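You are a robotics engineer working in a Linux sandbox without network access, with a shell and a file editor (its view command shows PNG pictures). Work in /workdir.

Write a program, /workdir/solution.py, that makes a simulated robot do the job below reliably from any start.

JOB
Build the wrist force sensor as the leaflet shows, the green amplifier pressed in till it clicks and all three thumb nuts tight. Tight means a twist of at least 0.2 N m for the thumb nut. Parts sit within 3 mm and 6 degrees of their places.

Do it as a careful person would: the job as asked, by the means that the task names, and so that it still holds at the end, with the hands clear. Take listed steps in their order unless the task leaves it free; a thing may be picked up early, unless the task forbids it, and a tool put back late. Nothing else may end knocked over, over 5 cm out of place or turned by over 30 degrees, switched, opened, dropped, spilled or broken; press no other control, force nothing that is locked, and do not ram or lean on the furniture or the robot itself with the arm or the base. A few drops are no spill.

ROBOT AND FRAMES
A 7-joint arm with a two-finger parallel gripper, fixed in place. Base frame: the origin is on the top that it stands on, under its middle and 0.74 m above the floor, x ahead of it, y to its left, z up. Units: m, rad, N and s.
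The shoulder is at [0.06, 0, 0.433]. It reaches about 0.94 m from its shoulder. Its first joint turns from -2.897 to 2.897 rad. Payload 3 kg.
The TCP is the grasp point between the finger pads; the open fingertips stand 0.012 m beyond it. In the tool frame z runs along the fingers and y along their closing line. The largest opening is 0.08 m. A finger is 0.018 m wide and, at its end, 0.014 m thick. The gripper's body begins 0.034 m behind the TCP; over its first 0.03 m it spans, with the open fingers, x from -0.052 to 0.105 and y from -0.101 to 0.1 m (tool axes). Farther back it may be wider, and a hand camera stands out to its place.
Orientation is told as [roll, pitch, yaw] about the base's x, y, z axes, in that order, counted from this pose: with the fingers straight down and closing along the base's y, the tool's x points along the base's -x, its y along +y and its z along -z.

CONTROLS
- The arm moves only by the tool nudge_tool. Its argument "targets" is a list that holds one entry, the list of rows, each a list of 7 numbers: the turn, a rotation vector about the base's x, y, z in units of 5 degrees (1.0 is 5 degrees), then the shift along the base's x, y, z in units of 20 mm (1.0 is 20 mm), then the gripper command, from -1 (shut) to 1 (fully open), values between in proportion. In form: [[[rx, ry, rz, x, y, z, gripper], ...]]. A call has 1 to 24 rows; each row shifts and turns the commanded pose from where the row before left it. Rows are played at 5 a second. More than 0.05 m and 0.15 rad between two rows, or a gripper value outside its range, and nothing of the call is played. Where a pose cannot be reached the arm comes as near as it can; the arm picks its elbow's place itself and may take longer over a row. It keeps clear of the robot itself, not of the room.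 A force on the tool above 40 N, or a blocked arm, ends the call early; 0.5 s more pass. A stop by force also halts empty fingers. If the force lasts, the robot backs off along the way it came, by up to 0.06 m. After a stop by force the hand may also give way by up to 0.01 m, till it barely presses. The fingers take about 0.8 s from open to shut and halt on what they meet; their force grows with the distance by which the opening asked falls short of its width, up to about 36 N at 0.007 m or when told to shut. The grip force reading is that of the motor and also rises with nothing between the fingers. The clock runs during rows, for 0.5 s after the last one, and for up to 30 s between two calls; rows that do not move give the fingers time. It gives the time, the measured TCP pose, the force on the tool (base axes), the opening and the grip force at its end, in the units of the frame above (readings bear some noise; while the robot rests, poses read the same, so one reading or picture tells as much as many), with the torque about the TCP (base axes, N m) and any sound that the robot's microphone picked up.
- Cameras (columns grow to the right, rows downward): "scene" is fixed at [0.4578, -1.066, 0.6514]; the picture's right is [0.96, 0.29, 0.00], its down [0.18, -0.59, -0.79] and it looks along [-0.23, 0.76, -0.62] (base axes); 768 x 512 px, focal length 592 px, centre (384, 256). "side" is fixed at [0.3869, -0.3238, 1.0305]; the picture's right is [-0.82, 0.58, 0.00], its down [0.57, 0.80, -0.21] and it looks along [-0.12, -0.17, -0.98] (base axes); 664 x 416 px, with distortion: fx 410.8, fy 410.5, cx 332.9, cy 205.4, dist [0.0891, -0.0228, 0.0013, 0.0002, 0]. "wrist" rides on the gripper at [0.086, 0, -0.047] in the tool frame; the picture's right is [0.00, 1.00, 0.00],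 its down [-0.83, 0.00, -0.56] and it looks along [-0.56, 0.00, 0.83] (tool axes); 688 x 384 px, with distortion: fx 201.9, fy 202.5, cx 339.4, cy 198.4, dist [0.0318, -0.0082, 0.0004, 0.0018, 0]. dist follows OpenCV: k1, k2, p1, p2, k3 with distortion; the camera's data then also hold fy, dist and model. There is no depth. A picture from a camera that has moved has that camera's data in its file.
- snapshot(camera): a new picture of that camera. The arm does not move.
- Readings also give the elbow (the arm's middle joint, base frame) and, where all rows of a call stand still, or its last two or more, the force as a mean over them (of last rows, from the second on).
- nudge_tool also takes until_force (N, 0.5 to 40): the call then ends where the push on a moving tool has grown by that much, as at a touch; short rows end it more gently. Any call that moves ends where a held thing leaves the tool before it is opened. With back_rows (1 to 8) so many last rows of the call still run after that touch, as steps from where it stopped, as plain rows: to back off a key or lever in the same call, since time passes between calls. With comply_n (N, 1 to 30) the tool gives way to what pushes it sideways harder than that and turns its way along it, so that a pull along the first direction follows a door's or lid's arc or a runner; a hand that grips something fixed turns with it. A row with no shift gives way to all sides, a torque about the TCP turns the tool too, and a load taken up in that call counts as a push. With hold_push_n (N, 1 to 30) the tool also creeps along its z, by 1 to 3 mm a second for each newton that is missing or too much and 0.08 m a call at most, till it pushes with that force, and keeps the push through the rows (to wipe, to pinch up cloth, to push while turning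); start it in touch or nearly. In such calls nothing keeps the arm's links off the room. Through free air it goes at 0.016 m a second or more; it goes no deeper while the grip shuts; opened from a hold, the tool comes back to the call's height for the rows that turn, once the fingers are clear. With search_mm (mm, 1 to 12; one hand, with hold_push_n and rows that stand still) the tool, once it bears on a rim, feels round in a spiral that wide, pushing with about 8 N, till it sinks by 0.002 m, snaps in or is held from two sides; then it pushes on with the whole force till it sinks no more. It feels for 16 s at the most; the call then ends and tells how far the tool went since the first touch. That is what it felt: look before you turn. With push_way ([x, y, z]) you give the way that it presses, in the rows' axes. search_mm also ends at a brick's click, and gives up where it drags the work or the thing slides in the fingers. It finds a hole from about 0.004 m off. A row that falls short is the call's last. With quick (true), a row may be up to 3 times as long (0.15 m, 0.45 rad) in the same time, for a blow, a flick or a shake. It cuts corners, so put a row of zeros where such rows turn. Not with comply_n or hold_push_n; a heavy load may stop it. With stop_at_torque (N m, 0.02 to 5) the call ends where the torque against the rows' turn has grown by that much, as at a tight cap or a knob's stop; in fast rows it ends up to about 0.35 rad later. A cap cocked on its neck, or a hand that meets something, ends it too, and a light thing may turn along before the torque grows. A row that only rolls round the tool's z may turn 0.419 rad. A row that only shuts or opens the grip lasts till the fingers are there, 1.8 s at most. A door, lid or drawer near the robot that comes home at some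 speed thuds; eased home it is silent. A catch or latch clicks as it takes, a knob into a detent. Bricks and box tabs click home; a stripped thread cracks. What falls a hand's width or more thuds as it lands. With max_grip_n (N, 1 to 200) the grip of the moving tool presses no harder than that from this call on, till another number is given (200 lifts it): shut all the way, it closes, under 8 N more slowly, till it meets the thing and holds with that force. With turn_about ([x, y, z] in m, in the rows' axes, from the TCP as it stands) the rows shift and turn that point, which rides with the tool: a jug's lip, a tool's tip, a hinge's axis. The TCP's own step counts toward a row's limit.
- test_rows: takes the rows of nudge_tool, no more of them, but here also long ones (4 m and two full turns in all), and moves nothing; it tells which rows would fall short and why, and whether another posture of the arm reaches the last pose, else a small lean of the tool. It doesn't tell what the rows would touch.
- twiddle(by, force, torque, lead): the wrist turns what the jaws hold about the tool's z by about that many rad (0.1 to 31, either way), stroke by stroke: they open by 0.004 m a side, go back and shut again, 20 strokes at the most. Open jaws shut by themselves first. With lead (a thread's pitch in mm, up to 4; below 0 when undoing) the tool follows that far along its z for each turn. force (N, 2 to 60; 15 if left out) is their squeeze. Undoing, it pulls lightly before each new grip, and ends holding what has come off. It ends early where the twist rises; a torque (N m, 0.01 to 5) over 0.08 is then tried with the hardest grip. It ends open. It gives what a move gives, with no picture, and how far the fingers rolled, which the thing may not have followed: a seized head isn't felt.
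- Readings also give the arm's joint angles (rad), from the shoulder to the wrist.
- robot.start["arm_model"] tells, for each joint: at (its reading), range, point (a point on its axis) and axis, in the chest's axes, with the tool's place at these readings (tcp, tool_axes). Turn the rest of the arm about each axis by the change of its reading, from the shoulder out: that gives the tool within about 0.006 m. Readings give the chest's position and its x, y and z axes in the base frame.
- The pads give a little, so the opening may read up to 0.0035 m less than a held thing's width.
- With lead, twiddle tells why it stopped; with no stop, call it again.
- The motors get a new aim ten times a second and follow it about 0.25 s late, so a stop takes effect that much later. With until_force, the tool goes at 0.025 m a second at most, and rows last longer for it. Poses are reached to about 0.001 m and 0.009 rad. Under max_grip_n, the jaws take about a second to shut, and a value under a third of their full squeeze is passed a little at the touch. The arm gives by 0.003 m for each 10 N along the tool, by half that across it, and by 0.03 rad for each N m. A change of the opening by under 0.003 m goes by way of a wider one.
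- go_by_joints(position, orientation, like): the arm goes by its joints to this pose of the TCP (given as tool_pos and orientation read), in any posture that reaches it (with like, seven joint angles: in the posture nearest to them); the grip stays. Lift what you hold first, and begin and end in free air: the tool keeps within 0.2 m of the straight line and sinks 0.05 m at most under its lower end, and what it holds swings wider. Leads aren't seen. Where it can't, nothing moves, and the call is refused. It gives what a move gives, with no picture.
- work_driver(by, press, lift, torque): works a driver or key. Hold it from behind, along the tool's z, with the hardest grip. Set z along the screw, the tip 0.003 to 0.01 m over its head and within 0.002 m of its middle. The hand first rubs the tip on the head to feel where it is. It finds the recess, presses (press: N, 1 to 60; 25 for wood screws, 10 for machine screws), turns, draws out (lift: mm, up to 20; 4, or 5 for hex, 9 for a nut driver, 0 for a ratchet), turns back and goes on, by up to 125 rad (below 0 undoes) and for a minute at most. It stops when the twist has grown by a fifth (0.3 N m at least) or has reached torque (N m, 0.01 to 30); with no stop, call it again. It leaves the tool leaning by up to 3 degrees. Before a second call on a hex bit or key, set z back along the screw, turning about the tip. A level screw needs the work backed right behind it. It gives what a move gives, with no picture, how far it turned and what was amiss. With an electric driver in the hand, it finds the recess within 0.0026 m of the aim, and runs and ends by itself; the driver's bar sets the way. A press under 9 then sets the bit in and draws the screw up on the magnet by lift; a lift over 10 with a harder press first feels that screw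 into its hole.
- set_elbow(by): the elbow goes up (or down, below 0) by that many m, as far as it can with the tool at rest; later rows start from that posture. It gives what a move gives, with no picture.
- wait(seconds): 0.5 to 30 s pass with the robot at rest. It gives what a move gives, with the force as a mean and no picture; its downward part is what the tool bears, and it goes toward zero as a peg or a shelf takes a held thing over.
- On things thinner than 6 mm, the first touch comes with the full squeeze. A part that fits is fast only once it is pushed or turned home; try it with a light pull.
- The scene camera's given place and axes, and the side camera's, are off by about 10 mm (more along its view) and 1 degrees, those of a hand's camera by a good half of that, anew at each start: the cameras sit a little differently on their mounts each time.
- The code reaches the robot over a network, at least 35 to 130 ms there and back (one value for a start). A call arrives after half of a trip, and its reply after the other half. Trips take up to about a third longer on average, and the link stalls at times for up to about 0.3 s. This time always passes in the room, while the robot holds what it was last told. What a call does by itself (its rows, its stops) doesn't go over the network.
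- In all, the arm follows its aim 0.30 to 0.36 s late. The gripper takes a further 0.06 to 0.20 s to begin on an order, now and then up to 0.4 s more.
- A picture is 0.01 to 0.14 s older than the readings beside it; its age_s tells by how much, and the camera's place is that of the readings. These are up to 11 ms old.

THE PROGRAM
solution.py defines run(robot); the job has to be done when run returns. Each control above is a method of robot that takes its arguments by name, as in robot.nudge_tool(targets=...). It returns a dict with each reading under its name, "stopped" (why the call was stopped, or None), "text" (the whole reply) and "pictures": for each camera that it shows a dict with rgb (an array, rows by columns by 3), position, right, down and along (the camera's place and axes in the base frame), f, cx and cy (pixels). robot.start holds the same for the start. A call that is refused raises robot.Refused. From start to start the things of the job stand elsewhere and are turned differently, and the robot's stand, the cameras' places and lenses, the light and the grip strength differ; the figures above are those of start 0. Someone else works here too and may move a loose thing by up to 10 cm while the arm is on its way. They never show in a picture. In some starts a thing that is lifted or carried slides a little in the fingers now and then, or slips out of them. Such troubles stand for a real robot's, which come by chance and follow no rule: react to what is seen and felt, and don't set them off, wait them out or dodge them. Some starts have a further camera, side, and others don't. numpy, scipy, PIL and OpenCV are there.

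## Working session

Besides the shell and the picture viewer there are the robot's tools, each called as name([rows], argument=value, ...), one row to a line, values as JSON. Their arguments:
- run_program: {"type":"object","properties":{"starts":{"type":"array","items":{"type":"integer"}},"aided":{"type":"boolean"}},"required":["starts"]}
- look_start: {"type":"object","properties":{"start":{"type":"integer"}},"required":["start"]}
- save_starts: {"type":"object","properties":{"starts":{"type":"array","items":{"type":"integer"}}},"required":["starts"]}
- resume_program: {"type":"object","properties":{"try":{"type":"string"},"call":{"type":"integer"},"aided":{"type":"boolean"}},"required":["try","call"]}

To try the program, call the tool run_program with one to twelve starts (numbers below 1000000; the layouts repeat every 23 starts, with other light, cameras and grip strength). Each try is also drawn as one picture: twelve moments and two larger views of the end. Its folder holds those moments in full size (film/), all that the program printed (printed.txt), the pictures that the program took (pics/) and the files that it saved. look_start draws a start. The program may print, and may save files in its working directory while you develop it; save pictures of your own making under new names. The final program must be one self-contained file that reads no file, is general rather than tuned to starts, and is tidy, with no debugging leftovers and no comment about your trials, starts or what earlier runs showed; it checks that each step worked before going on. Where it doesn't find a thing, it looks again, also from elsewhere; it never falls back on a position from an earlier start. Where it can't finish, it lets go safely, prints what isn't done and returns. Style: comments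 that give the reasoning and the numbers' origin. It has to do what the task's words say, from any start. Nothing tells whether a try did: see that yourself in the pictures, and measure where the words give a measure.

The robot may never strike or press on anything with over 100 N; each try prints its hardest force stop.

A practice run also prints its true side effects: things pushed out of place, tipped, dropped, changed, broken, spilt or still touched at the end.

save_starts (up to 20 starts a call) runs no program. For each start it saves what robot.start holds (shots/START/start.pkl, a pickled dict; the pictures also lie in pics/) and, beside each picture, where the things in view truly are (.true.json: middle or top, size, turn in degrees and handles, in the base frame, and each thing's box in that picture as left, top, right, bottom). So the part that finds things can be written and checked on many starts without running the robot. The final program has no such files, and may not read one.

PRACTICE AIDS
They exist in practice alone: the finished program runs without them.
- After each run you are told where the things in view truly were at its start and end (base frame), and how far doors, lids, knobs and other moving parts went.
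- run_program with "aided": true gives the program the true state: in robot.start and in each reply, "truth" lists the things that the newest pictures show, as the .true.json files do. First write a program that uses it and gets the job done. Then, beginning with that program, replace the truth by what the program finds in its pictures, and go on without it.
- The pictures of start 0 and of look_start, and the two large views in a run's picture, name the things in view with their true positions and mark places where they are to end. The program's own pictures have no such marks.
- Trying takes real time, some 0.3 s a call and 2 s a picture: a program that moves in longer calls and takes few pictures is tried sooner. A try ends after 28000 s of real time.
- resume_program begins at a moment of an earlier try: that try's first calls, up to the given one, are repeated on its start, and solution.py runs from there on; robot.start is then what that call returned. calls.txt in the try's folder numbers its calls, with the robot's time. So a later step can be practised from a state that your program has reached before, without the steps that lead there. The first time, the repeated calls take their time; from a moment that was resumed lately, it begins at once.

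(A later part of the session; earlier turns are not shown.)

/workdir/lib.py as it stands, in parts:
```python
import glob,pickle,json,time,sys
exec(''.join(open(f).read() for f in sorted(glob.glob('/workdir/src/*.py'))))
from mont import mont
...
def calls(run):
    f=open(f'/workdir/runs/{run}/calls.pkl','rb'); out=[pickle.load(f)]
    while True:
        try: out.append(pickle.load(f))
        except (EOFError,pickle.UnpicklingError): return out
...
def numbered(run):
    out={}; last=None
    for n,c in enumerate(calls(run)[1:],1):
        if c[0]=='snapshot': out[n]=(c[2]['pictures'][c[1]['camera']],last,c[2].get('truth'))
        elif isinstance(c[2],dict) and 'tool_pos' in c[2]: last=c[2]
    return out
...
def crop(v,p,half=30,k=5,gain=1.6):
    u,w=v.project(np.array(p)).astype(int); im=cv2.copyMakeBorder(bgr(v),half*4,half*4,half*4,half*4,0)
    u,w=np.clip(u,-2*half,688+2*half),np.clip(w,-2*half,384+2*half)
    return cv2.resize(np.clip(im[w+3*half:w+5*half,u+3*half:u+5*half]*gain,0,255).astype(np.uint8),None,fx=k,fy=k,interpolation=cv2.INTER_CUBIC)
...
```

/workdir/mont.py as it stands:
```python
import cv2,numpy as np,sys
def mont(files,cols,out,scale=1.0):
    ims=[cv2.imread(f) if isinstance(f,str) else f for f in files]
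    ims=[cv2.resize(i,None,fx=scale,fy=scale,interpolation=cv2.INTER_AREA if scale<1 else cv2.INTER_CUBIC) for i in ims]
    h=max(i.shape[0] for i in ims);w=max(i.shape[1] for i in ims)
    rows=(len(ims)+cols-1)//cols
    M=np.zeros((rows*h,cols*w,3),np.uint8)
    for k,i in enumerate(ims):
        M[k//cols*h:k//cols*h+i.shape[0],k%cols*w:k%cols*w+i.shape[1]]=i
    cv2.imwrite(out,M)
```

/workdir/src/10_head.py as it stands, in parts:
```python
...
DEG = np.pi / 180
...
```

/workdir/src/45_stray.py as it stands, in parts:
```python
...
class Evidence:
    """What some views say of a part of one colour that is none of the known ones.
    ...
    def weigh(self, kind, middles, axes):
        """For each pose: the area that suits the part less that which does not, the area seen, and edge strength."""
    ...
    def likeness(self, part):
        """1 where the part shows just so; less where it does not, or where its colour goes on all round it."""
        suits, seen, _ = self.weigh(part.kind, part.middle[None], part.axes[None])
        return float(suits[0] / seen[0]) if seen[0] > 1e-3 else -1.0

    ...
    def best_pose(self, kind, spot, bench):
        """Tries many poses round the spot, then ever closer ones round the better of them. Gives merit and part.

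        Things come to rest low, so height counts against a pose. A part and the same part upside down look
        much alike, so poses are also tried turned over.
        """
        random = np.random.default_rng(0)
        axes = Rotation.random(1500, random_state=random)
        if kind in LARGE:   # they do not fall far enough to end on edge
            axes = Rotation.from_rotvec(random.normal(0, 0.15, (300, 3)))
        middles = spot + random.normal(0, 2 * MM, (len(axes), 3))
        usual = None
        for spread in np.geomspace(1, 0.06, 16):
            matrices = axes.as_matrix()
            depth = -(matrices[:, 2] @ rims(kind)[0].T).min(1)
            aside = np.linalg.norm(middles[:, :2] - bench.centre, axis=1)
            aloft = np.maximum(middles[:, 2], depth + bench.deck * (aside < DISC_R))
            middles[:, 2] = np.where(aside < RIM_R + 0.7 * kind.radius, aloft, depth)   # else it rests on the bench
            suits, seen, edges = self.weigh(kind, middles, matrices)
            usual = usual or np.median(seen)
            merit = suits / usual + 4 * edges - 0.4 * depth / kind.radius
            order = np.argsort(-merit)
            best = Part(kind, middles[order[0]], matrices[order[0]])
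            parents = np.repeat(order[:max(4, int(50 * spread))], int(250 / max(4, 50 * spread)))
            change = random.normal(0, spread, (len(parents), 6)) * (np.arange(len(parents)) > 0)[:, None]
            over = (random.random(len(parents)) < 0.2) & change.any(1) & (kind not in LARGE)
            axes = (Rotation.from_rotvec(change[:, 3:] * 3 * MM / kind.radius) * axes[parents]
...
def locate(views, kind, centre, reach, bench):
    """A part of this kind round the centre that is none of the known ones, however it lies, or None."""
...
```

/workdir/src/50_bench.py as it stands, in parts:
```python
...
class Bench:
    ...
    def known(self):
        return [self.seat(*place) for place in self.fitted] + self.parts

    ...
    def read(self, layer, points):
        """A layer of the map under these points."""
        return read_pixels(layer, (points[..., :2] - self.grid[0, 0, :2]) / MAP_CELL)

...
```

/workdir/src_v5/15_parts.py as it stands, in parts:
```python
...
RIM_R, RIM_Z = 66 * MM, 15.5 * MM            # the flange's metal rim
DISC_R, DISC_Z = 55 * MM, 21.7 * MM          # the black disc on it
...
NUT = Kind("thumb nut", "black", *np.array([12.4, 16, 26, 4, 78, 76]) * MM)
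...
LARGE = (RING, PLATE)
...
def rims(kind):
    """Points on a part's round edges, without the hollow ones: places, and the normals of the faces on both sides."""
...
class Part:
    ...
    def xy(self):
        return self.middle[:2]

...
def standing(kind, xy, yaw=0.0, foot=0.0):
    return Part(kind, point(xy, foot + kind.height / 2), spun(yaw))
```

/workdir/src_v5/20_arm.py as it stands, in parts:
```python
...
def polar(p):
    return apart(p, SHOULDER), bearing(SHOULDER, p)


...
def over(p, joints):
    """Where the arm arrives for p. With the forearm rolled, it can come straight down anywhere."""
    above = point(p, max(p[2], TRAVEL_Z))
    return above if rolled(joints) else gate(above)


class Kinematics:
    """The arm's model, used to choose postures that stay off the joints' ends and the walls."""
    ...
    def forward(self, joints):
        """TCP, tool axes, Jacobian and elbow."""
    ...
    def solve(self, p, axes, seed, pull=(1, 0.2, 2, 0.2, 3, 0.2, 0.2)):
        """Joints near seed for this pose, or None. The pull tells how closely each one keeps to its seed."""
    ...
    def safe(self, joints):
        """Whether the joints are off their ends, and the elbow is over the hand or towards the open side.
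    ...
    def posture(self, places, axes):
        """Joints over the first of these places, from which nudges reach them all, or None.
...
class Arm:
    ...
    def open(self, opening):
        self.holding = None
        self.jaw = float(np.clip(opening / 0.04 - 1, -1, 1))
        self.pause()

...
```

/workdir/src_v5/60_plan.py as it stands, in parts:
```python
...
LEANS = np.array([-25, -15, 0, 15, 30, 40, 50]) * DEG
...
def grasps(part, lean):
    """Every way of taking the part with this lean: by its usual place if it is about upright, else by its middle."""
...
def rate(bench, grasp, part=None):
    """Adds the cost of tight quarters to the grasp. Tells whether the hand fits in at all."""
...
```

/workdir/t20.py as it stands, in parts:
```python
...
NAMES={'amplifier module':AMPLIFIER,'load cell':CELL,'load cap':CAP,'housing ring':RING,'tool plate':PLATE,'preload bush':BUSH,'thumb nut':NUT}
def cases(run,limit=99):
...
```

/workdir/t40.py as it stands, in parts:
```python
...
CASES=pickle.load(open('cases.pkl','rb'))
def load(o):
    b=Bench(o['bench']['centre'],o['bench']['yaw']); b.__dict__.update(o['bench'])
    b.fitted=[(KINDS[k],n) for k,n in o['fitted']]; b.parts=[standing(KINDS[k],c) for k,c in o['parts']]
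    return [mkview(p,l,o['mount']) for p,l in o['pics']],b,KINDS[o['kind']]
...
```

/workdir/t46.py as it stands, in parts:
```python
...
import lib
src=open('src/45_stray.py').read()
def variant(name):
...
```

View /workdir/v/a.png

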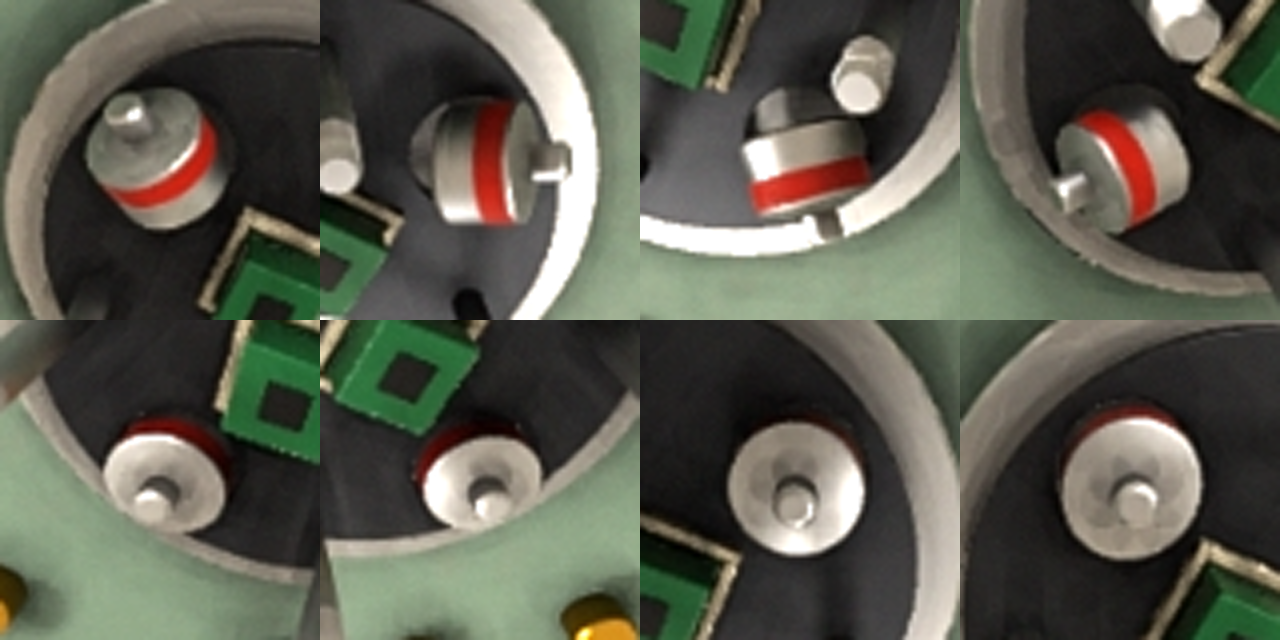

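```bash
cd /workdir; cat >> t60.py <<'E'
print('---')
st=calls(run)[0]
st=st if isinstance(st,dict) else st[-1]
K=Kinematics(st); K.open_side=polar(b.centre)[1]
for lean in LEANS:
    for g in grasps(p,lean):
        if rate(b,g,p):
            j=K.posture((g.hover,g.tcp),g.axes)
            print(round(lean/DEG),round(g.yaw/DEG),round(g.cost,1),None if j is None else j.round(2))
            if j is None:
                plain=K.seed(g.hover,g.axes)
                for seed in (plain, plain+2.3*np.array([0,0,0,0,1,0,-1]),plain-2.3*np.array([0,0,0,0,1,0,-1])):
                    a=over(g.hover,seed); jj=K.solve(a,g.axes,seed); print('   ',None if jj is None else (jj.round(2),K.safe(jj),K.forward(jj)[3].round(2)))
print(K.low,K.high)
E
python t60.py | sed -n '/---/,$p'
```

```text
---
-25 225 1.7 None
    (array([ 0.16,  0.56, -0.89,  2.7 , -0.08,  0.13,  1.78]), np.False_, array([ 0.28, -0.03,  0.67]))
    (array([-0.62,  0.65,  0.01,  2.21,  2.23, -0.56, -0.55]), np.False_, array([ 0.27, -0.15,  0.64]))
    None
-25 225 2.0 None
    (array([ 0.16,  0.56, -0.89,  2.7 , -0.08,  0.13,  1.78]), np.False_, array([ 0.28, -0.03,  0.67]))
    (array([-0.62,  0.65,  0.01,  2.21,  2.23, -0.56, -0.55]), np.False_, array([ 0.27, -0.15,  0.64]))
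    None
30 45 1.7 None
    (array([ 0.29,  0.63, -0.95,  2.69, -0.08,  0.17, -1.29]), np.False_, array([0.3 , 0.  , 0.66]))
    None
    (array([-1.15,  0.34,  0.27,  2.56, -1.32,  0.63, -0.45]), np.True_, array([ 0.15, -0.16,  0.7 ]))
30 45 2.0 None
    (array([ 0.29,  0.63, -0.95,  2.69, -0.08,  0.17, -1.29]), np.False_, array([0.3 , 0.  , 0.66]))
    None
    (array([-1.15,  0.34,  0.27,  2.56, -1.32,  0.63, -0.45]), np.True_, array([ 0.15, -0.16,  0.7 ]))
40 45 1.7 None
    (array([ 0.48,  0.77, -1.  ,  2.65, -0.1 ,  0.27, -1.13]), np.False_, array([0.32, 0.05, 0.63]))
    None
    (array([-1.04,  0.38,  0.29,  2.53, -1.33,  0.83, -0.33]), np.True_, array([ 0.18, -0.15,  0.7 ]))
40 45 2.0 None
    (array([ 0.48,  0.77, -1.  ,  2.65, -0.1 ,  0.27, -1.13]), np.False_, array([0.32, 0.05, 0.63]))
    None
    (array([-1.04,  0.38,  0.29,  2.53, -1.33,  0.83, -0.33]), np.True_, array([ 0.18, -0.15,  0.7 ]))
50 45 1.7 None
    (array([ 0.59,  0.88, -1.  ,  2.6 , -0.17,  0.41, -0.98]), np.False_, array([0.33, 0.09, 0.6 ]))
    None
    (array([-0.97,  0.45,  0.34,  2.48, -1.33,  1.06, -0.25]), np.True_, array([ 0.2 , -0.16,  0.68]))
50 45 2.0 None
    (array([ 0.59,  0.88, -1.  ,  2.6 , -0.17,  0.41, -0.98]), np.False_, array([0.33, 0.09, 0.6 ]))
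    None
    (array([-0.97,  0.45,  0.34,  2.48, -1.33,  1.06, -0.25]), np.True_, array([ 0.2 , -0.16,  0.68]))
[-2.86234 -1.72788 -2.86234  0.10472 -2.86234 -0.57596 -3.64774] [2.86234 1.72788 2.86234 3.03687 2.86234 3.12414 2.07694]
```

```bash
cd /workdir; for r in 9 21; do echo == $r; grep '^RES' runs/031_start$r/out.txt | cut -c1-260 | sed -n '/step housing ring/,$p' | head -40; done
```

```text
== 9
RES ---- step housing ring 0 sensor
RES plan housing ring [ 174.5 -377.3   15. ] 0 [270.   0.] 0.0143 0.4 [-1.4  0.3 -0.   2.7 -0.   0.1  0.1]
RES grip housing ring 3.7 4.3 41.2
RES DROPPED housing ring [ 284. -293.  123.] 1279.3
RES locate housing ring [('ring', [344.2, -295.1, 45.0], 14, 0.21), ('ring', [490.1, -362.7, 36.4], 22, -0.7)]
RES locate housing ring [('ring', [334.4, -301.4, 44.6], 13, 0.59), ('ring', [363.6, 42.4, 39.8], 26, -0.99)]
RES locate housing ring [('ring', [334.8, -298.6, 46.6], 15, 0.46)]
RES truth [0.336, -0.301, 0.041] tilt 27 yaw -14.0 found [ 0.3348 -0.2986  0.0466] 15
RES plan housing ring [ 334.8 -298.6   46.6] 15 [-126.    0.] 0.0143 1.37 [-0.9  0.2 -0.   2.8 -0.   0.1  1.3]
RES grip housing ring 0.1 4.3 32.0
RES recentre 4 [ 0.15 -0.01  0.04] 0.47 0.46
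RES locate housing ring [('ring', [343.6, -292.2, 42.7], 11, 0.21)]
RES locate housing ring [('ring', [333.4, -299.0, 46.5], 15, 0.63), ('ring', [368.9, 31.8, 43.0], 30, -1.06)]
RES locate housing ring [('ring', [342.9, -292.3, 44.0], 13, 0.22)]
RES locate housing ring [('ring', [337.5, -295.7, 53.9], 24, 0.47), ('ring', [351.4, 46.0, 50.2], 40, -1.13)]
RES locate housing ring [('ring', [344.2, -292.0, 42.5], 11, 0.18)]
RES locate housing ring [('ring', [336.6, -295.8, 53.7], 23, 0.46)]
RES locate housing ring [('ring', [343.4, -293.1, 43.4], 12, 0.22)]
RES locate housing ring [('ring', [335.4, -297.3, 43.6], 12, 0.58), ('ring', [-113.5, -235.5, 50.5], 40, -0.88)]
RES locate housing ring [('ring', [343.7, -291.6, 42.3], 11, 0.18)]
RES locate housing ring [('ring', [333.4, -298.9, 47.4], 16, 0.61), ('ring', [354.0, 45.2, 50.4], 40, -1.12)]
RES locate housing ring [('ring', [336.6, -299.7, 45.6], 14, 0.47)]
RES truth [0.334, -0.299, 0.041] tilt 27 yaw -13.0 found [ 0.3366 -0.2997  0.0456] 14
RES plan housing ring [ 336.6 -299.7   45.6] 14 [-115.    0.] 0.0143 1.76 [-0.9  0.2 -0.   2.8 -0.   0.1  1.1]
RES grip housing ring 0.2 4.3 31.3
RES recentre 4 [ 0.05 -0.03 -0.1 ] 0.46 0.46
RES locate housing ring [('ring', [343.7, -292.1, 42.9], 12, 0.21)]
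RES locate housing ring [('ring', [333.3, -299.1, 45.4], 14, 0.63), ('ring', [369.2, 32.8, 42.7], 29, -1.09)]
RES locate housing ring [('ring', [343.3, -292.7, 44.1], 13, 0.23)]
RES locate housing ring [('ring', [333.4, -299.4, 47.4], 16, 0.61), ('ring', [351.1, 45.6, 50.3], 40, -1.13)]
RES locate housing ring [('ring', [343.7, -292.3, 42.8], 12, 0.21)]
RES locate housing ring [('ring', [340.5, -293.7, 55.3], 25, 0.39)]
RES locate housing ring [('ring', [334.2, -298.1, 44.3], 13, 0.57), ('ring', [-111.8, -233.3, 50.3], 40, -0.91)]
RES locate housing ring [('ring', [332.0, -297.3, 46.9], 16, 0.45), ('ring', [222.1, -302.9, 16.7], 2, -0.75)]
RES truth [0.334, -0.299, 0.041] tilt 27 yaw -13.0 found [ 0.332  -0.2973  0.0469] 16
RES plan housing ring [ 332.  -297.3   46.9] 16 [51.  0.] 0.0143 1.84 [-0.9  0.2 -0.   2.8 -0.   0.1 -1.8]
RES grip housing ring 0.0 4.3 31.9
RES recentre 4 [ 0.28 -0.12 -0.01] 0.5 0.49
RES locate housing ring [('ring', [332.6, -296.9, 46.6], 16, 0.46)]
RES truth [0.334, -0.299, 0.041] tilt 27 yaw -13.0 found [ 0.3326 -0.2969  0.0466] 16
== 21
RES ---- step housing ring 0 sensor
RES plan housing ring [ 190.3 -369.3   15. ] 0 [270.   0.] 0.0143 0.4 [-1.1  0.3  0.   2.6 -0.   0.2  0.5]
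RES grip housing ring 4.8 4.3 38.1
RES DROPPED housing ring [ 385. -302.  124.] 1392.8
RES recentre 4 [-0.11 -0.57 -0.01] 0.37 0.38
RES locate housing ring [('ring', [336.8, -299.2, 54.3], 24, 0.44)]
RES truth [0.332, -0.298, 0.041] tilt 27 yaw -3.0 found [ 0.3368 -0.2992  0.0543] 24
RES plan housing ring [ 336.8 -299.2   54.3] 24 [5. 0.] 0.0143 2.55 [-0.9  0.4  0.   2.5 -0.   0.2 -1. ]
RES grip housing ring 0.0 4.3 29.4
RES recentre 4 [ 0.06 -0.35  0.48] 0.41 0.4
RES locate housing ring [('ring', [330.9, -296.8, 45.5], 14, 0.49)]
RES truth [0.332, -0.298, 0.041] tilt 27 yaw -3.0 found [ 0.3309 -0.2968  0.0455] 14
RES plan housing ring [ 330.9 -296.8   45.5] 14 [-123.    0.] 0.0143 1.78 [-0.9  0.2  0.   2.8 -0.   0.1  1.3]
RES grip housing ring 0.0 4.3 29.8
RES recentre 4 [-0.12 -0.36 -0.02] 0.38 0.37
RES locate housing ring [('ring', [340.4, -292.7, 43.2], 12, 0.28)]
RES locate housing ring [('ring', [330.6, -299.4, 46.6], 16, 0.64)]
RES locate housing ring [('ring', [340.6, -292.8, 43.6], 12, 0.27)]
RES locate housing ring [('ring', [334.2, -296.6, 55.1], 25, 0.51)]
RES locate housing ring [('ring', [340.6, -293.2, 43.7], 12, 0.29)]
RES locate housing ring [('ring', [337.3, -294.8, 55.7], 26, 0.39)]
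RES locate housing ring [('ring', [330.9, -297.9, 44.7], 14, 0.63), ('ring', [-116.2, -235.7, 49.9], 40, -0.85)]
RES locate housing ring [('ring', [330.5, -296.8, 45.3], 14, 0.48), ('ring', [220.0, -299.7, 17.1], 2, -0.65)]
RES truth [0.332, -0.298, 0.041] tilt 27 yaw -3.0 found [ 0.3305 -0.2968  0.0453] 14
RES plan housing ring [ 330.5 -296.8   45.3] 14 [188.  15.] 0.0143 1.62 [-1.7  0.4  0.6  2.6  0.2  0.1  1.7]
RES grip housing ring 0.4 4.3 29.5
RES recentre 4 [-0.1  -0.55 -0.11] 0.38 0.38
RES locate housing ring [('ring', [340.5, -292.6, 43.4], 12, 0.28)]
RES locate housing ring [('ring', [330.3, -299.3, 47.5], 16, 0.65)]
RES locate housing ring [('ring', [340.6, -292.8, 43.4], 12, 0.27), ('ring', [247.5, -226.8, 17.1], 2, -0.74)]
RES locate housing ring [('ring', [334.2, -296.5, 55.0], 25, 0.51)]
RES locate housing ring [('ring', [340.7, -292.7, 43.2], 12, 0.25)]
RES locate housing ring [('ring', [337.2, -295.0, 55.6], 26, 0.41)]
RES locate housing ring [('ring', [340.6, -293.0, 43.4], 12, 0.26)]
RES locate housing ring [('ring', [331.1, -298.3, 45.1], 14, 0.67), ('ring', [-112.4, -233.2, 47.7], 36, -0.86)]
RES locate housing ring [('ring', [340.6, -292.8, 43.6], 12, 0.27)]
RES locate housing ring [('ring', [333.8, -297.1, 55.7], 26, 0.52)]
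RES locate housing ring [('ring', [340.3, -292.9, 43.8], 13, 0.27)]
RES locate housing ring [('ring', [337.1, -295.4, 55.7], 26, 0.4)]
RES locate housing ring [('ring', [340.6, -292.2, 42.9], 12, 0.23)]
```

```bash
cd /workdir; for r in 16 22; do echo == $r; grep '^RES' runs/031_start$r/out.txt | cut -c1-200 | grep -v 'RES way\|recentre\|shows' | tail -42; done
```

```text
== 16
RES start 16
RES flange [ 235.09 -394.94] 0.16522199705710303 [-4.6 -4.  -9.2 -5.3  2.7  3.9]
RES parts 15 [('cell', [330.0, -107.0]), ('bush', [334.0, -43.0]), ('cell', [306.0, -229.0]), ('late', [101.0, -574.0]), ('cell', [220.0, -170.0]), ('ring', [322.0, -560.0]), (' cap', [92.0, -344.0]),
RES ---- step amplifier 0 blocked
RES plan amplifier [ 367.5 -367.9    8. ] 0 [0. 0.] 0.031 1.32 [-0.9  0.4 -0.   2.4 -0.   0.3 -0.9]
RES grip amplifier 21.3 21.0 13.2
RES down amplifier [0.22 0.23 0.2 ] [ 1.6 -2.4 -1.9] True
RES fitted amplifier 0 85.9
RES ---- step load cell 0 tumble
RES plan load cell [ 304.8 -227.     8. ] 0 [60.  0.] 0.018 0.4 [-0.7  0.2 -0.   2.8 -0.   0.1 -1.8]
RES grip load cell 6.8 8.0 17.7
RES DROPPED load cell [ 303. -243.  100.] 110.1
RES locate load cell [('cell', [464.9, -291.5, 14.5], 133, 0.07), ('cell', [280.8, -354.8, 8.9], 2, -0.1), ('cell', [438.7, -220.7, 16.9], 152, -0.13), ('cell', [464.0, -125.4, 14.5], 120, -0.07)]
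RES locate load cell [('cell', [291.8, -408.4, 11.3], 7, -0.04), ('cell', [289.7, -367.5, 8.6], 3, -0.09), ('cell', [254.5, -423.0, 27.4], 17, -0.36), ('cell', [187.2, -349.5, 8.3], 1, 0.01)]
RES locate load cell [('cell', [276.2, -432.2, 8.6], 1, -0.31), ('cell', [289.6, -381.9, 8.1], 1, -0.11), ('cell', [252.5, -426.3, 24.0], 0, -0.35), ('cell', [533.1, -234.7, 15.8], 142, -0.59)]
RES locate load cell [('cell', [298.9, -393.1, 9.6], 5, -0.06), ('cell', [286.6, -354.9, 10.1], 2, -0.11), ('cell', [200.0, -363.5, 50.5], 42, -0.07), ('cell', [633.5, -258.3, 8.2], 1, -0.6)]
RES locate load cell [('cell', [268.8, -678.5, 14.5], 123, 0.25), ('cell', [15.0, -108.4, 17.4], 163, -0.11), ('cell', [6.6, -598.1, 14.8], 135, -0.14), ('cell', [-19.9, -481.9, 8.1], 0, -0.12)]
RES plan load cell [ 218.8 -169.3    8. ] 0 [105.   0.] 0.018 1.48 [-0.7  0.3 -0.4  2.7 -2.4 -0.2 -0.4]
RES grip load cell 7.2 8.0 17.9
RES down load cell [ 0.01 -0.54 -0.  ] [ 0.8 -0.1  0. ] True
RES top load cell 0.4 [-0.2  0.1 -0.2]
RES fitted load cell 0 324.0
RES ---- step load cell 1 blocked
RES inject blocked -> preload bush
RES plan preload bush [333.6 -42.7   7.4] 0 [180.   0.] 0.03 1.4 [ 0.1  0.4 -0.4  2.6 -2.5 -0.3 -0.9]
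RES grip preload bush 18.9 20.0 13.3
RES put down [ 371. -219.   17.] [137.   0.]
RES plan load cell [ 327.2 -107.7    8. ] 0 [180.   0.] 0.018 0.4 [-0.4  0.2 -0.   2.8 -0.   0.1 -3.5]
RES grip load cell 6.9 8.0 17.7
RES down load cell [-0.62 -0.25  5.  ] [-0.2  0.6 -0.2] True
RES search load cell [-3.12  0.95  1.5 ] [0.42 1.78 6.96] True
RES top load cell 0.3 [ 1.  -1.   0.7]
RES fitted load cell 1 426.4
RES ---- step load cell 2 sensor
RES locate load cell [('cell', [286.2, -418.5, 8.0], 0, 0.05), ('cell', [289.6, -381.2, 8.0], 0, -0.19), ('cell', [252.8, -426.5, 24.1], 0, -0.33), ('cell', [532.1, -234.5, 15.8], 142, -0.52)]
RES locate load cell [('cell', [294.0, -410.0, 8.1], 0, -0.09), ('cell', [287.1, -358.1, 8.2], 1, -0.07), ('cell', [626.3, -246.7, 15.7], 141, -0.51), ('cell', [261.0, -346.1, 8.7], 3, -0.21)]
RES locate load cell [('cell', [269.5, -678.7, 14.5], 123, 0.21), ('cell', [6.5, -597.7, 15.1], 137, -0.11), ('cell', [9.3, -108.8, 17.4], 163, -0.11), ('cell', [171.4, -416.6, 33.7], 2, 0.15)]
== 22
RES truth [0.185, -0.395, 0.03] tilt 0 yaw -90.0 found [ 0.1854 -0.3945  0.0304] 0
RES fitted amplifier 0 299.4
RES ---- step load cell 0 tumble
RES plan load cell [  24.9 -411.4    8. ] 0 [30.  0.] 0.018 0.45 [-1.7  0.3  0.   2.6 -0.   0.2 -2.2]
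RES grip load cell 7.1 8.0 24.2
RES DROPPED load cell [ 161. -300.  100.] 330.7
RES locate load cell [('cell', [143.7, -321.7, 8.1], 1, 0.59), ('cell', [229.8, -427.8, 9.5], 6, -0.36), ('cell', [138.9, -392.9, 24.9], 4, -0.39), ('cell', [239.2, -381.1, 9.2], 1, -0.19)]
RES truth [0.143, -0.322, 0.013] tilt 0 yaw -130.0 found [ 0.1437 -0.3217  0.0081] 1
RES plan load cell [ 143.7 -321.7    8.1] 1 [117.   0.] 0.018 0.72 [-1.3  0.2  0.   2.8 -0.   0.1 -3.4]
RES grip load cell 6.9 8.0 19.2
RES down load cell [ 0.32 -0.63  1.8 ] [0.6 0.  0.3] True
RES search load cell [-1.78  0.27  0.7 ] [-0.8   0.71  7.32] True
RES top load cell 0.4 [ 0.3  0.7 -0.1]
RES fitted load cell 0 416.8
RES ---- step load cell 1 sensor
RES plan load cell [ 324.8 -259.1    8. ] 0 [210.   0.] 0.018 0.45 [-0.8  0.3  0.   2.8 -0.   0.1  1.8]
RES grip load cell 6.8 8.0 18.3
RES DROPPED load cell [ 118. -396.   65.] 446.5
RES locate load cell [('cell', [105.9, -396.7, 12.7], 90, 0.66), ('cell', [126.4, -398.8, 33.3], 0, -0.24), ('cell', [146.3, -438.9, 8.3], 0, -0.03), ('cell', [226.1, -433.1, 8.2], 1, -0.35)]
RES truth [0.101, -0.397, 0.013] tilt 90 yaw -84.0 found [ 0.1059 -0.3967  0.0127] 90
RES plan load cell [ 105.9 -396.7   12.7] 90 [5. 0.] 0.0354 9.01 [-1.5  0.3  0.   2.7 -0.   0.1 -1.5]
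RES grip load cell 24.4 25.4 12.9
RES put down [ 316. -267.   19.] [-175.   50.]
RES locate load cell [('cell', [310.8, -267.2, 8.1], 0, 0.76), ('cell', [416.9, -279.6, 8.0], 0, -0.87), ('cell', [426.6, -191.4, 16.4], 147, 0.11), ('cell', [502.9, -195.2, 17.1], 155, -0.1)]
RES truth [0.31, -0.267, 0.013] tilt 0 yaw 39.0 found [ 0.3108 -0.2672  0.0081] 0
RES plan load cell [ 310.8 -267.2    8.1] 0 [200.   0.] 0.018 0.43 [-0.8  0.3  0.   2.8 -0.   0.1  2. ]
RES grip load cell 6.9 8.0 27.0
RES down load cell [-0.11  0.35  0.  ] [ 0.1 -0.2  1. ] True
RES top load cell 0.3 [-0.5  1.   2.9]
RES fitted load cell 1 596.3
RES ---- step load cell 2 tumble
RES plan load cell [ 243.6 -137.5    8. ] 0 [180.   0.] 0.018 1.61 [-0.5  0.3 -0.3  2.8 -2.4 -0.1 -1.6]
RES grip load cell 6.7 8.0 23.6
RES DROPPED load cell [ 313. -354.  100.] 641.8
RES locate load cell [('cell', [247.7, -385.3, 8.1], 1, -0.17), ('cell', [241.0, -370.1, 8.3], 1, -0.24), ('cell', [396.9, -397.3, 8.4], 2, -0.73), ('cell', [243.7, -421.1, 9.3], 6, -0.08)]
RES locate load cell [('cell', [244.3, -412.5, 8.0], 0, 0.08), ('cell', [206.2, -425.9, 26.0], 10, -0.49), ('cell', [244.0, -373.1, 8.1], 0, -0.14), ('cell', [153.1, -359.0, 47.2], 33, -0.2)]
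RES locate load cell [('cell', [240.6, -382.3, 8.1], 0, -0.17), ('cell', [228.9, -429.2, 8.1], 1, -0.17), ('cell', [203.0, -426.2, 24.0], 0, -0.31), ('cell', [-71.5, -624.9, 14.3], 125, 0.23)]
RES locate load cell [('cell', [244.8, -410.2, 8.3], 0, -0.01), ('cell', [242.6, -366.8, 8.4], 1, -0.09), ('cell', [216.1, -343.6, 16.5], 4, -0.02), ('cell', [182.8, -330.6, 8.6], 0, -0.05)]
RES locate load cell [('cell', [-49.1, -312.0, 16.0], 143, -0.02), ('cell', [-83.1, -705.2, 14.3], 129, 0.12), ('cell', [-78.1, -644.1, 16.1], 144, 0.04), ('cell', [-73.5, -589.7, 12.5], 24, 0.09)]
RES locate load cell [('cell', [240.4, -381.7, 8.4], 0, -0.16), ('cell', [228.4, -430.2, 8.1], 0, -0.14), ('cell', [203.3, -425.8, 24.1], 0, -0.26), ('cell', [484.6, -263.6, 16.1], 144, -0.6)]
RES locate load cell [('cell', [245.0, -408.5, 8.2], 0, -0.03), ('cell', [241.9, -365.2, 9.0], 1, -0.06), ('cell', [184.6, -330.7, 8.3], 1, -0.01), ('cell', [211.9, -346.0, 8.9], 4, -0.08)]
RES locate load cell [('cell', [-48.5, -312.0, 16.1], 144, -0.03), ('cell', [-77.8, -645.3, 15.9], 143, 0.03), ('cell', [-82.4, -704.5, 14.3], 130, 0.09), ('cell', [-75.1, -612.3, 12.1], 21, -0.19)]
```

```bash
cd /workdir; cp -r src src_v6; python - <<'E'
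f='src/45_stray.py'; s=open(f).read()
old=s[s.index("            depth = -(matrices[:, 2] @ rims(kind)[0].T).min(1)"):s.index("            suits, seen, edges = self.weigh(kind, middles, matrices)")]
new='''            edge = rims(kind)[0] @ matrices.transpose(0, 2, 1)
            depth, offset = -edge[..., 2].min(1), middles[:, :2] - bench.centre
            floor = bench.deck * (np.linalg.norm(edge[..., :2] + offset[:, None], axis=2) < DISC_R)
            aloft = np.maximum(middles[:, 2], (floor - edge[..., 2]).max(1))
            middles[:, 2] = np.where(np.linalg.norm(offset, axis=1) < RIM_R + 0.7 * kind.radius, aloft, depth)
'''
s=s.replace(old,new)
s=s.replace("random.normal(0, 0.15, (300, 3))","random.normal(0, 0.25, (600, 3))")
open(f,'w').write(s)
E
cat > t61.py <<'E'
from t20 import *
lib.P=lambda *a:None
for run in sys.argv[2:]:
    n=0
    for ks,k,views,b,T,c in cases(run):
        if k not in LARGE: continue
        mine=[t for t in T if NAMES[t['name']] is k]
        if not mine: continue
        tgt=mine[0]
        b.parts=[standing(NAMES[t['name']],t['centre']) for t in T if t is not tgt and t['foot_top_z'][0]<0.002]
        p=locate(views,k,c[:2],0.2 if c[2]<0.25 else 0.33,b)
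        sc=None if p is None else round(Evidence(views,k,b.known()).likeness(p),2)
        print(run,ks[0],k.name,'z %.2f'%c[2],tgt['centre'],tgt['tilt'],'|','None' if p is None else f'{np.round((p.middle-tgt["centre"])*1000,1)} tilt {p.tilt/DEG:.0f} {sc}',flush=True)
        n+=1
        if n>=int(sys.argv[1]): break
E
nproc; python t61.py 8 031_start9 > e0.txt & python t61.py 8 031_start21 > e1.txt; wait; cat e0.txt e1.txt; grep -l 'RES locate \(housing\|tool\)' runs/*/out.txt
```

```text
2
031_start9 683 housing ring z 0.14 [0.336, -0.301, 0.041] 27 | [0.8 0.6 0.1] tilt 27 0.71
031_start9 696 housing ring z 0.31 [0.336, -0.301, 0.041] 27 | [0.3 0.5 0.3] tilt 27 0.76
031_start9 709 housing ring z 0.15 [0.336, -0.301, 0.041] 27 | [0.7 0.5 0.1] tilt 27 0.73
031_start9 745 housing ring z 0.14 [0.334, -0.299, 0.041] 27 | [ 1.   0.7 -0.2] tilt 27 0.74
031_start9 758 housing ring z 0.31 [0.334, -0.299, 0.041] 27 | [0.4 0.6 0.5] tilt 26 0.74
031_start9 771 housing ring z 0.14 [0.334, -0.299, 0.041] 27 | [ 0.9  0.7 -0.3] tilt 27 0.74
031_start9 784 housing ring z 0.31 [0.334, -0.299, 0.041] 27 | [0.5 0.8 0.5] tilt 27 0.75
031_start9 797 housing ring z 0.14 [0.334, -0.299, 0.041] 27 | [ 1.   0.7 -0.2] tilt 27 0.74
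031_start21 725 housing ring z 0.14 [0.332, -0.298, 0.041] 27 | [ 0.2 -0.3  0.2] tilt 28 0.73
031_start21 759 housing ring z 0.14 [0.332, -0.298, 0.041] 27 | [ 0.4 -0.4  0. ] tilt 27 0.71
031_start21 795 housing ring z 0.14 [0.332, -0.298, 0.041] 27 | [ 0.1 -0.2 -0. ] tilt 27 0.76
031_start21 808 housing ring z 0.31 [0.332, -0.298, 0.041] 27 | [-0.8 -0.7  0.5] tilt 26 0.8
031_start21 821 housing ring z 0.14 [0.332, -0.298, 0.041] 27 | [ 0.1 -0.1 -0.1] tilt 27 0.76
031_start21 834 housing ring z 0.31 [0.332, -0.298, 0.041] 27 | [-0.5 -0.6  0.5] tilt 27 0.78
031_start21 847 housing ring z 0.14 [0.332, -0.298, 0.041] 27 | [ 0.1 -0.1 -0. ] tilt 27 0.76
031_start21 860 housing ring z 0.31 [0.332, -0.298, 0.041] 27 | [1.6 0.6 2.7] tilt 31 0.53
runs/017_start13/out.txt
runs/018_start2/out.txt
runs/027_start7/out.txt
runs/031_start21/out.txt
runs/031_start9/out.txt
```

```bash
cd /workdir; cat t40.py; (time python t40.py 0 > e0.txt) 2>&1 | grep real & python t40.py 1 > e1.txt; wait; cat e0.txt e1.txt | cut -c1-170
```

```text
from lib import *
import lib
lib.P=lambda *a:None
CASES=pickle.load(open('cases.pkl','rb'))
def load(o):
    b=Bench(o['bench']['centre'],o['bench']['yaw']); b.__dict__.update(o['bench'])
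    b.fitted=[(KINDS[k],n) for k,n in o['fitted']]; b.parts=[standing(KINDS[k],c) for k,c in o['parts']]
    return [mkview(p,l,o['mount']) for p,l in o['pics']],b,KINDS[o['kind']]
def verdict(o,p,k):
    if p is None: return 'None'
    t=o['tgt']; dt=abs(p.tilt/DEG-t['tilt'])
    if k is BUSH: dt=min(dt,abs(180-p.tilt/DEG-t['tilt']))
    if dt>25: return 'tilt %d/%d'%(p.tilt/DEG,t['tilt'])
    if apart(p.xy,t['centre'])>0.003+0.003*(k is CELL and t['tilt']>20): return 'off %.0f'%(apart(p.xy,t['centre'])*1000)
    return ''
if __name__=='__main__':
    t0=time.time()
    for i,o in enumerate(CASES):
        if len(sys.argv)>1 and i%2!=int(sys.argv[1]): continue
        views,b,k=load(o); p=locate(views,k,o['c'][:2],0.2,b); v=verdict(o,p,k)
        if v: print(i,o['run'][1:],o['n'],k.name,o['tgt']['centre'],o['tgt']['tilt'],v,flush=True)
    print('done',round(time.time()-t0))
real	4m23.379s
18 17_start3 608 thumb nut [0.278, -0.395, 0.076] 0 off 3
20 17_start3 907 thumb nut [0.425, -0.238, 0.008] 0 off 205
28 17_start3 1109 thumb nut [0.353, -0.506, 0.008] 0 off 133
done 261
55 20_start19 193 load cap [0.051, 0.395, 0.006] 0 None
59 25_start49 180 load cap [0.332, -0.036, 0.006] 0 None
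done 271
```

```bash
cd /workdir; cat > t62.py <<'E'
from t40 import *
lib.P=print
for i in (18,20):
    o=CASES[i]; views,b,k=load(o); p=locate(views,k,o['c'][:2],0.2,b); print(i,o['tgt'],p.middle, b.fitted[-3:], [(q.kind.name,q.xy.round(3)) for q in b.parts if q.kind is NUT], b.centre)
E
python t62.py; sed 's#/workdir/src/#/workdir/src_v6/#' lib.py > /tmp/lib.py; cp t40.py t62.py mont.py /tmp/; cd /tmp; ln -sf /workdir/cases.pkl .; python t62.py
```

```text
RES locate thumb nut [(' nut', [278.3, -394.2, 75.7], 2, 0.75), (' nut', [226.1, -420.5, 68.2], 102, -0.43), (' nut', [440.2, -333.3, 12.0], 46, 0.05), (' nut', [280.0, -392.2, 75.9], 73, 0.77)]
18 {'name': 'thumb nut', 'centre': [0.278, -0.395, 0.076], 'size': [0.026, 0.026, 0.016], 'yaw': -116.0, 'tilt': 0, 'foot_top_z': [0.068, 0.084]} [ 0.28000737 -0.39218946  0.07594408] [(Kind(name='preload bush', colour='yellow', radius=np.float64(0.009800000000000001), height=np.float64(0.0147), width=np.float64(0.02), grip=np.float64(0.004), entry=np.float64(0.078), seat=np.float64(0.053)), 0), (Kind(name='preload bush', colour='yellow', radius=np.float64(0.009800000000000001), height=np.float64(0.0147), width=np.float64(0.02), grip=np.float64(0.004), entry=np.float64(0.078), seat=np.float64(0.053)), 1), (Kind(name='preload bush', colour='yellow', radius=np.float64(0.009800000000000001), height=np.float64(0.0147), width=np.float64(0.02), grip=np.float64(0.004), entry=np.float64(0.078), seat=np.float64(0.053)), 2)] [('thumb nut', array([ 0.425, -0.238])), ('thumb nut', array([ 0.374, -0.142]))] [ 0.23526845 -0.39440979]
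RES locate thumb nut [(' nut', [425.1, -237.0, 8.1], 0, 0.81), (' nut', [284.9, -387.7, 84.3], 47, 0.87), (' nut', [503.3, -228.3, 11.7], 34, -0.38), (' nut', [532.9, -228.9, 13.1], 78, -0.32)]
20 {'name': 'thumb nut', 'centre': [0.425, -0.238, 0.008], 'size': [0.026, 0.026, 0.016], 'yaw': -18.0, 'tilt': 0, 'foot_top_z': [0.0, 0.016]} [ 0.28488728 -0.38768867  0.08429936] [(Kind(name='preload bush', colour='yellow', radius=np.float64(0.009800000000000001), height=np.float64(0.0147), width=np.float64(0.02), grip=np.float64(0.004), entry=np.float64(0.078), seat=np.float64(0.053)), 0), (Kind(name='preload bush', colour='yellow', radius=np.float64(0.009800000000000001), height=np.float64(0.0147), width=np.float64(0.02), grip=np.float64(0.004), entry=np.float64(0.078), seat=np.float64(0.053)), 1), (Kind(name='preload bush', colour='yellow', radius=np.float64(0.009800000000000001), height=np.float64(0.0147), width=np.float64(0.02), grip=np.float64(0.004), entry=np.float64(0.078), seat=np.float64(0.053)), 2)] [('thumb nut', array([ 0.374, -0.142]))] [ 0.23526845 -0.39440979]
RES locate thumb nut [(' nut', [278.3, -394.2, 75.7], 2, 0.75), (' nut', [226.1, -420.5, 68.2], 102, -0.43), (' nut', [440.2, -333.3, 12.0], 46, 0.05), (' nut', [280.1, -388.1, 71.9], 84, 0.38)]
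18 {'name': 'thumb nut', 'centre': [0.278, -0.395, 0.076], 'size': [0.026, 0.026, 0.016], 'yaw': -116.0, 'tilt': 0, 'foot_top_z': [0.068, 0.084]} [ 0.27833255 -0.3942464   0.07566521] [(Kind(name='preload bush', colour='yellow', radius=np.float64(0.009800000000000001), height=np.float64(0.0147), width=np.float64(0.02), grip=np.float64(0.004), entry=np.float64(0.078), seat=np.float64(0.053)), 0), (Kind(name='preload bush', colour='yellow', radius=np.float64(0.009800000000000001), height=np.float64(0.0147), width=np.float64(0.02), grip=np.float64(0.004), entry=np.float64(0.078), seat=np.float64(0.053)), 1), (Kind(name='preload bush', colour='yellow', radius=np.float64(0.009800000000000001), height=np.float64(0.0147), width=np.float64(0.02), grip=np.float64(0.004), entry=np.float64(0.078), seat=np.float64(0.053)), 2)] [('thumb nut', array([ 0.425, -0.238])), ('thumb nut', array([ 0.374, -0.142]))] [ 0.23526845 -0.39440979]
RES locate thumb nut [(' nut', [425.1, -237.0, 8.1], 0, 0.81), (' nut', [284.9, -387.7, 84.3], 47, 0.87), (' nut', [503.3, -228.3, 11.7], 34, -0.38), (' nut', [532.9, -228.9, 13.1], 78, -0.32)]
20 {'name': 'thumb nut', 'centre': [0.425, -0.238, 0.008], 'size': [0.026, 0.026, 0.016], 'yaw': -18.0, 'tilt': 0, 'foot_top_z': [0.0, 0.016]} [ 0.28488728 -0.38768867  0.08429936] [(Kind(name='preload bush', colour='yellow', radius=np.float64(0.009800000000000001), height=np.float64(0.0147), width=np.float64(0.02), grip=np.float64(0.004), entry=np.float64(0.078), seat=np.float64(0.053)), 0), (Kind(name='preload bush', colour='yellow', radius=np.float64(0.009800000000000001), height=np.float64(0.0147), width=np.float64(0.02), grip=np.float64(0.004), entry=np.float64(0.078), seat=np.float64(0.053)), 1), (Kind(name='preload bush', colour='yellow', radius=np.float64(0.009800000000000001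), height=np.float64(0.0147), width=np.float64(0.02), grip=np.float64(0.004), entry=np.float64(0.078), seat=np.float64(0.053)), 2)] [('thumb nut', array([ 0.374, -0.142]))] [ 0.23526845 -0.39440979]
```

```bash
cd /workdir; cat > t62.py <<'E'
from t40 import *
lib.P=print
ims=[]
for i in (18,20):
    o=CASES[i]; views,b,k=load(o)
    ims.append(np.hstack([crop(v,(0.278,-0.395,0.078),40,4) for v in views]))
cv2.imwrite('v/a.png',np.vstack(ims))
N=numbered('017_start3')
for n in (608,907,910,913,916):
    if n in N:
        t=N[n][2]; t=t['things'] if isinstance(t,dict) else t
        print(n,[u for u in t if 'nut' in u['name']])
E
python t62.py
```

```text
608 [{'name': 'thumb nut', 'centre': [0.425, -0.238, 0.008], 'size': [0.026, 0.026, 0.016], 'yaw': -18.0, 'tilt': 0, 'foot_top_z': [0.0, 0.016]}, {'name': 'thumb nut', 'centre': [0.374, -0.142, 0.008], 'size': [0.026, 0.026, 0.016], 'yaw': 149.0, 'tilt': 0, 'foot_top_z': [0.0, 0.016]}, {'name': 'thumb nut', 'centre': [0.278, -0.395, 0.076], 'size': [0.026, 0.026, 0.016], 'yaw': -116.0, 'tilt': 0, 'foot_top_z': [0.068, 0.084]}]
907 [{'name': 'thumb nut', 'centre': [0.425, -0.238, 0.008], 'size': [0.026, 0.026, 0.016], 'yaw': -18.0, 'tilt': 0, 'foot_top_z': [0.0, 0.016]}, {'name': 'thumb nut', 'centre': [0.374, -0.142, 0.008], 'size': [0.026, 0.026, 0.016], 'yaw': 149.0, 'tilt': 0, 'foot_top_z': [0.0, 0.016]}, {'name': 'thumb nut', 'centre': [0.281, -0.394, 0.076], 'size': [0.026, 0.026, 0.016], 'yaw': -131.0, 'tilt': 0, 'foot_top_z': [0.068, 0.084]}]
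```

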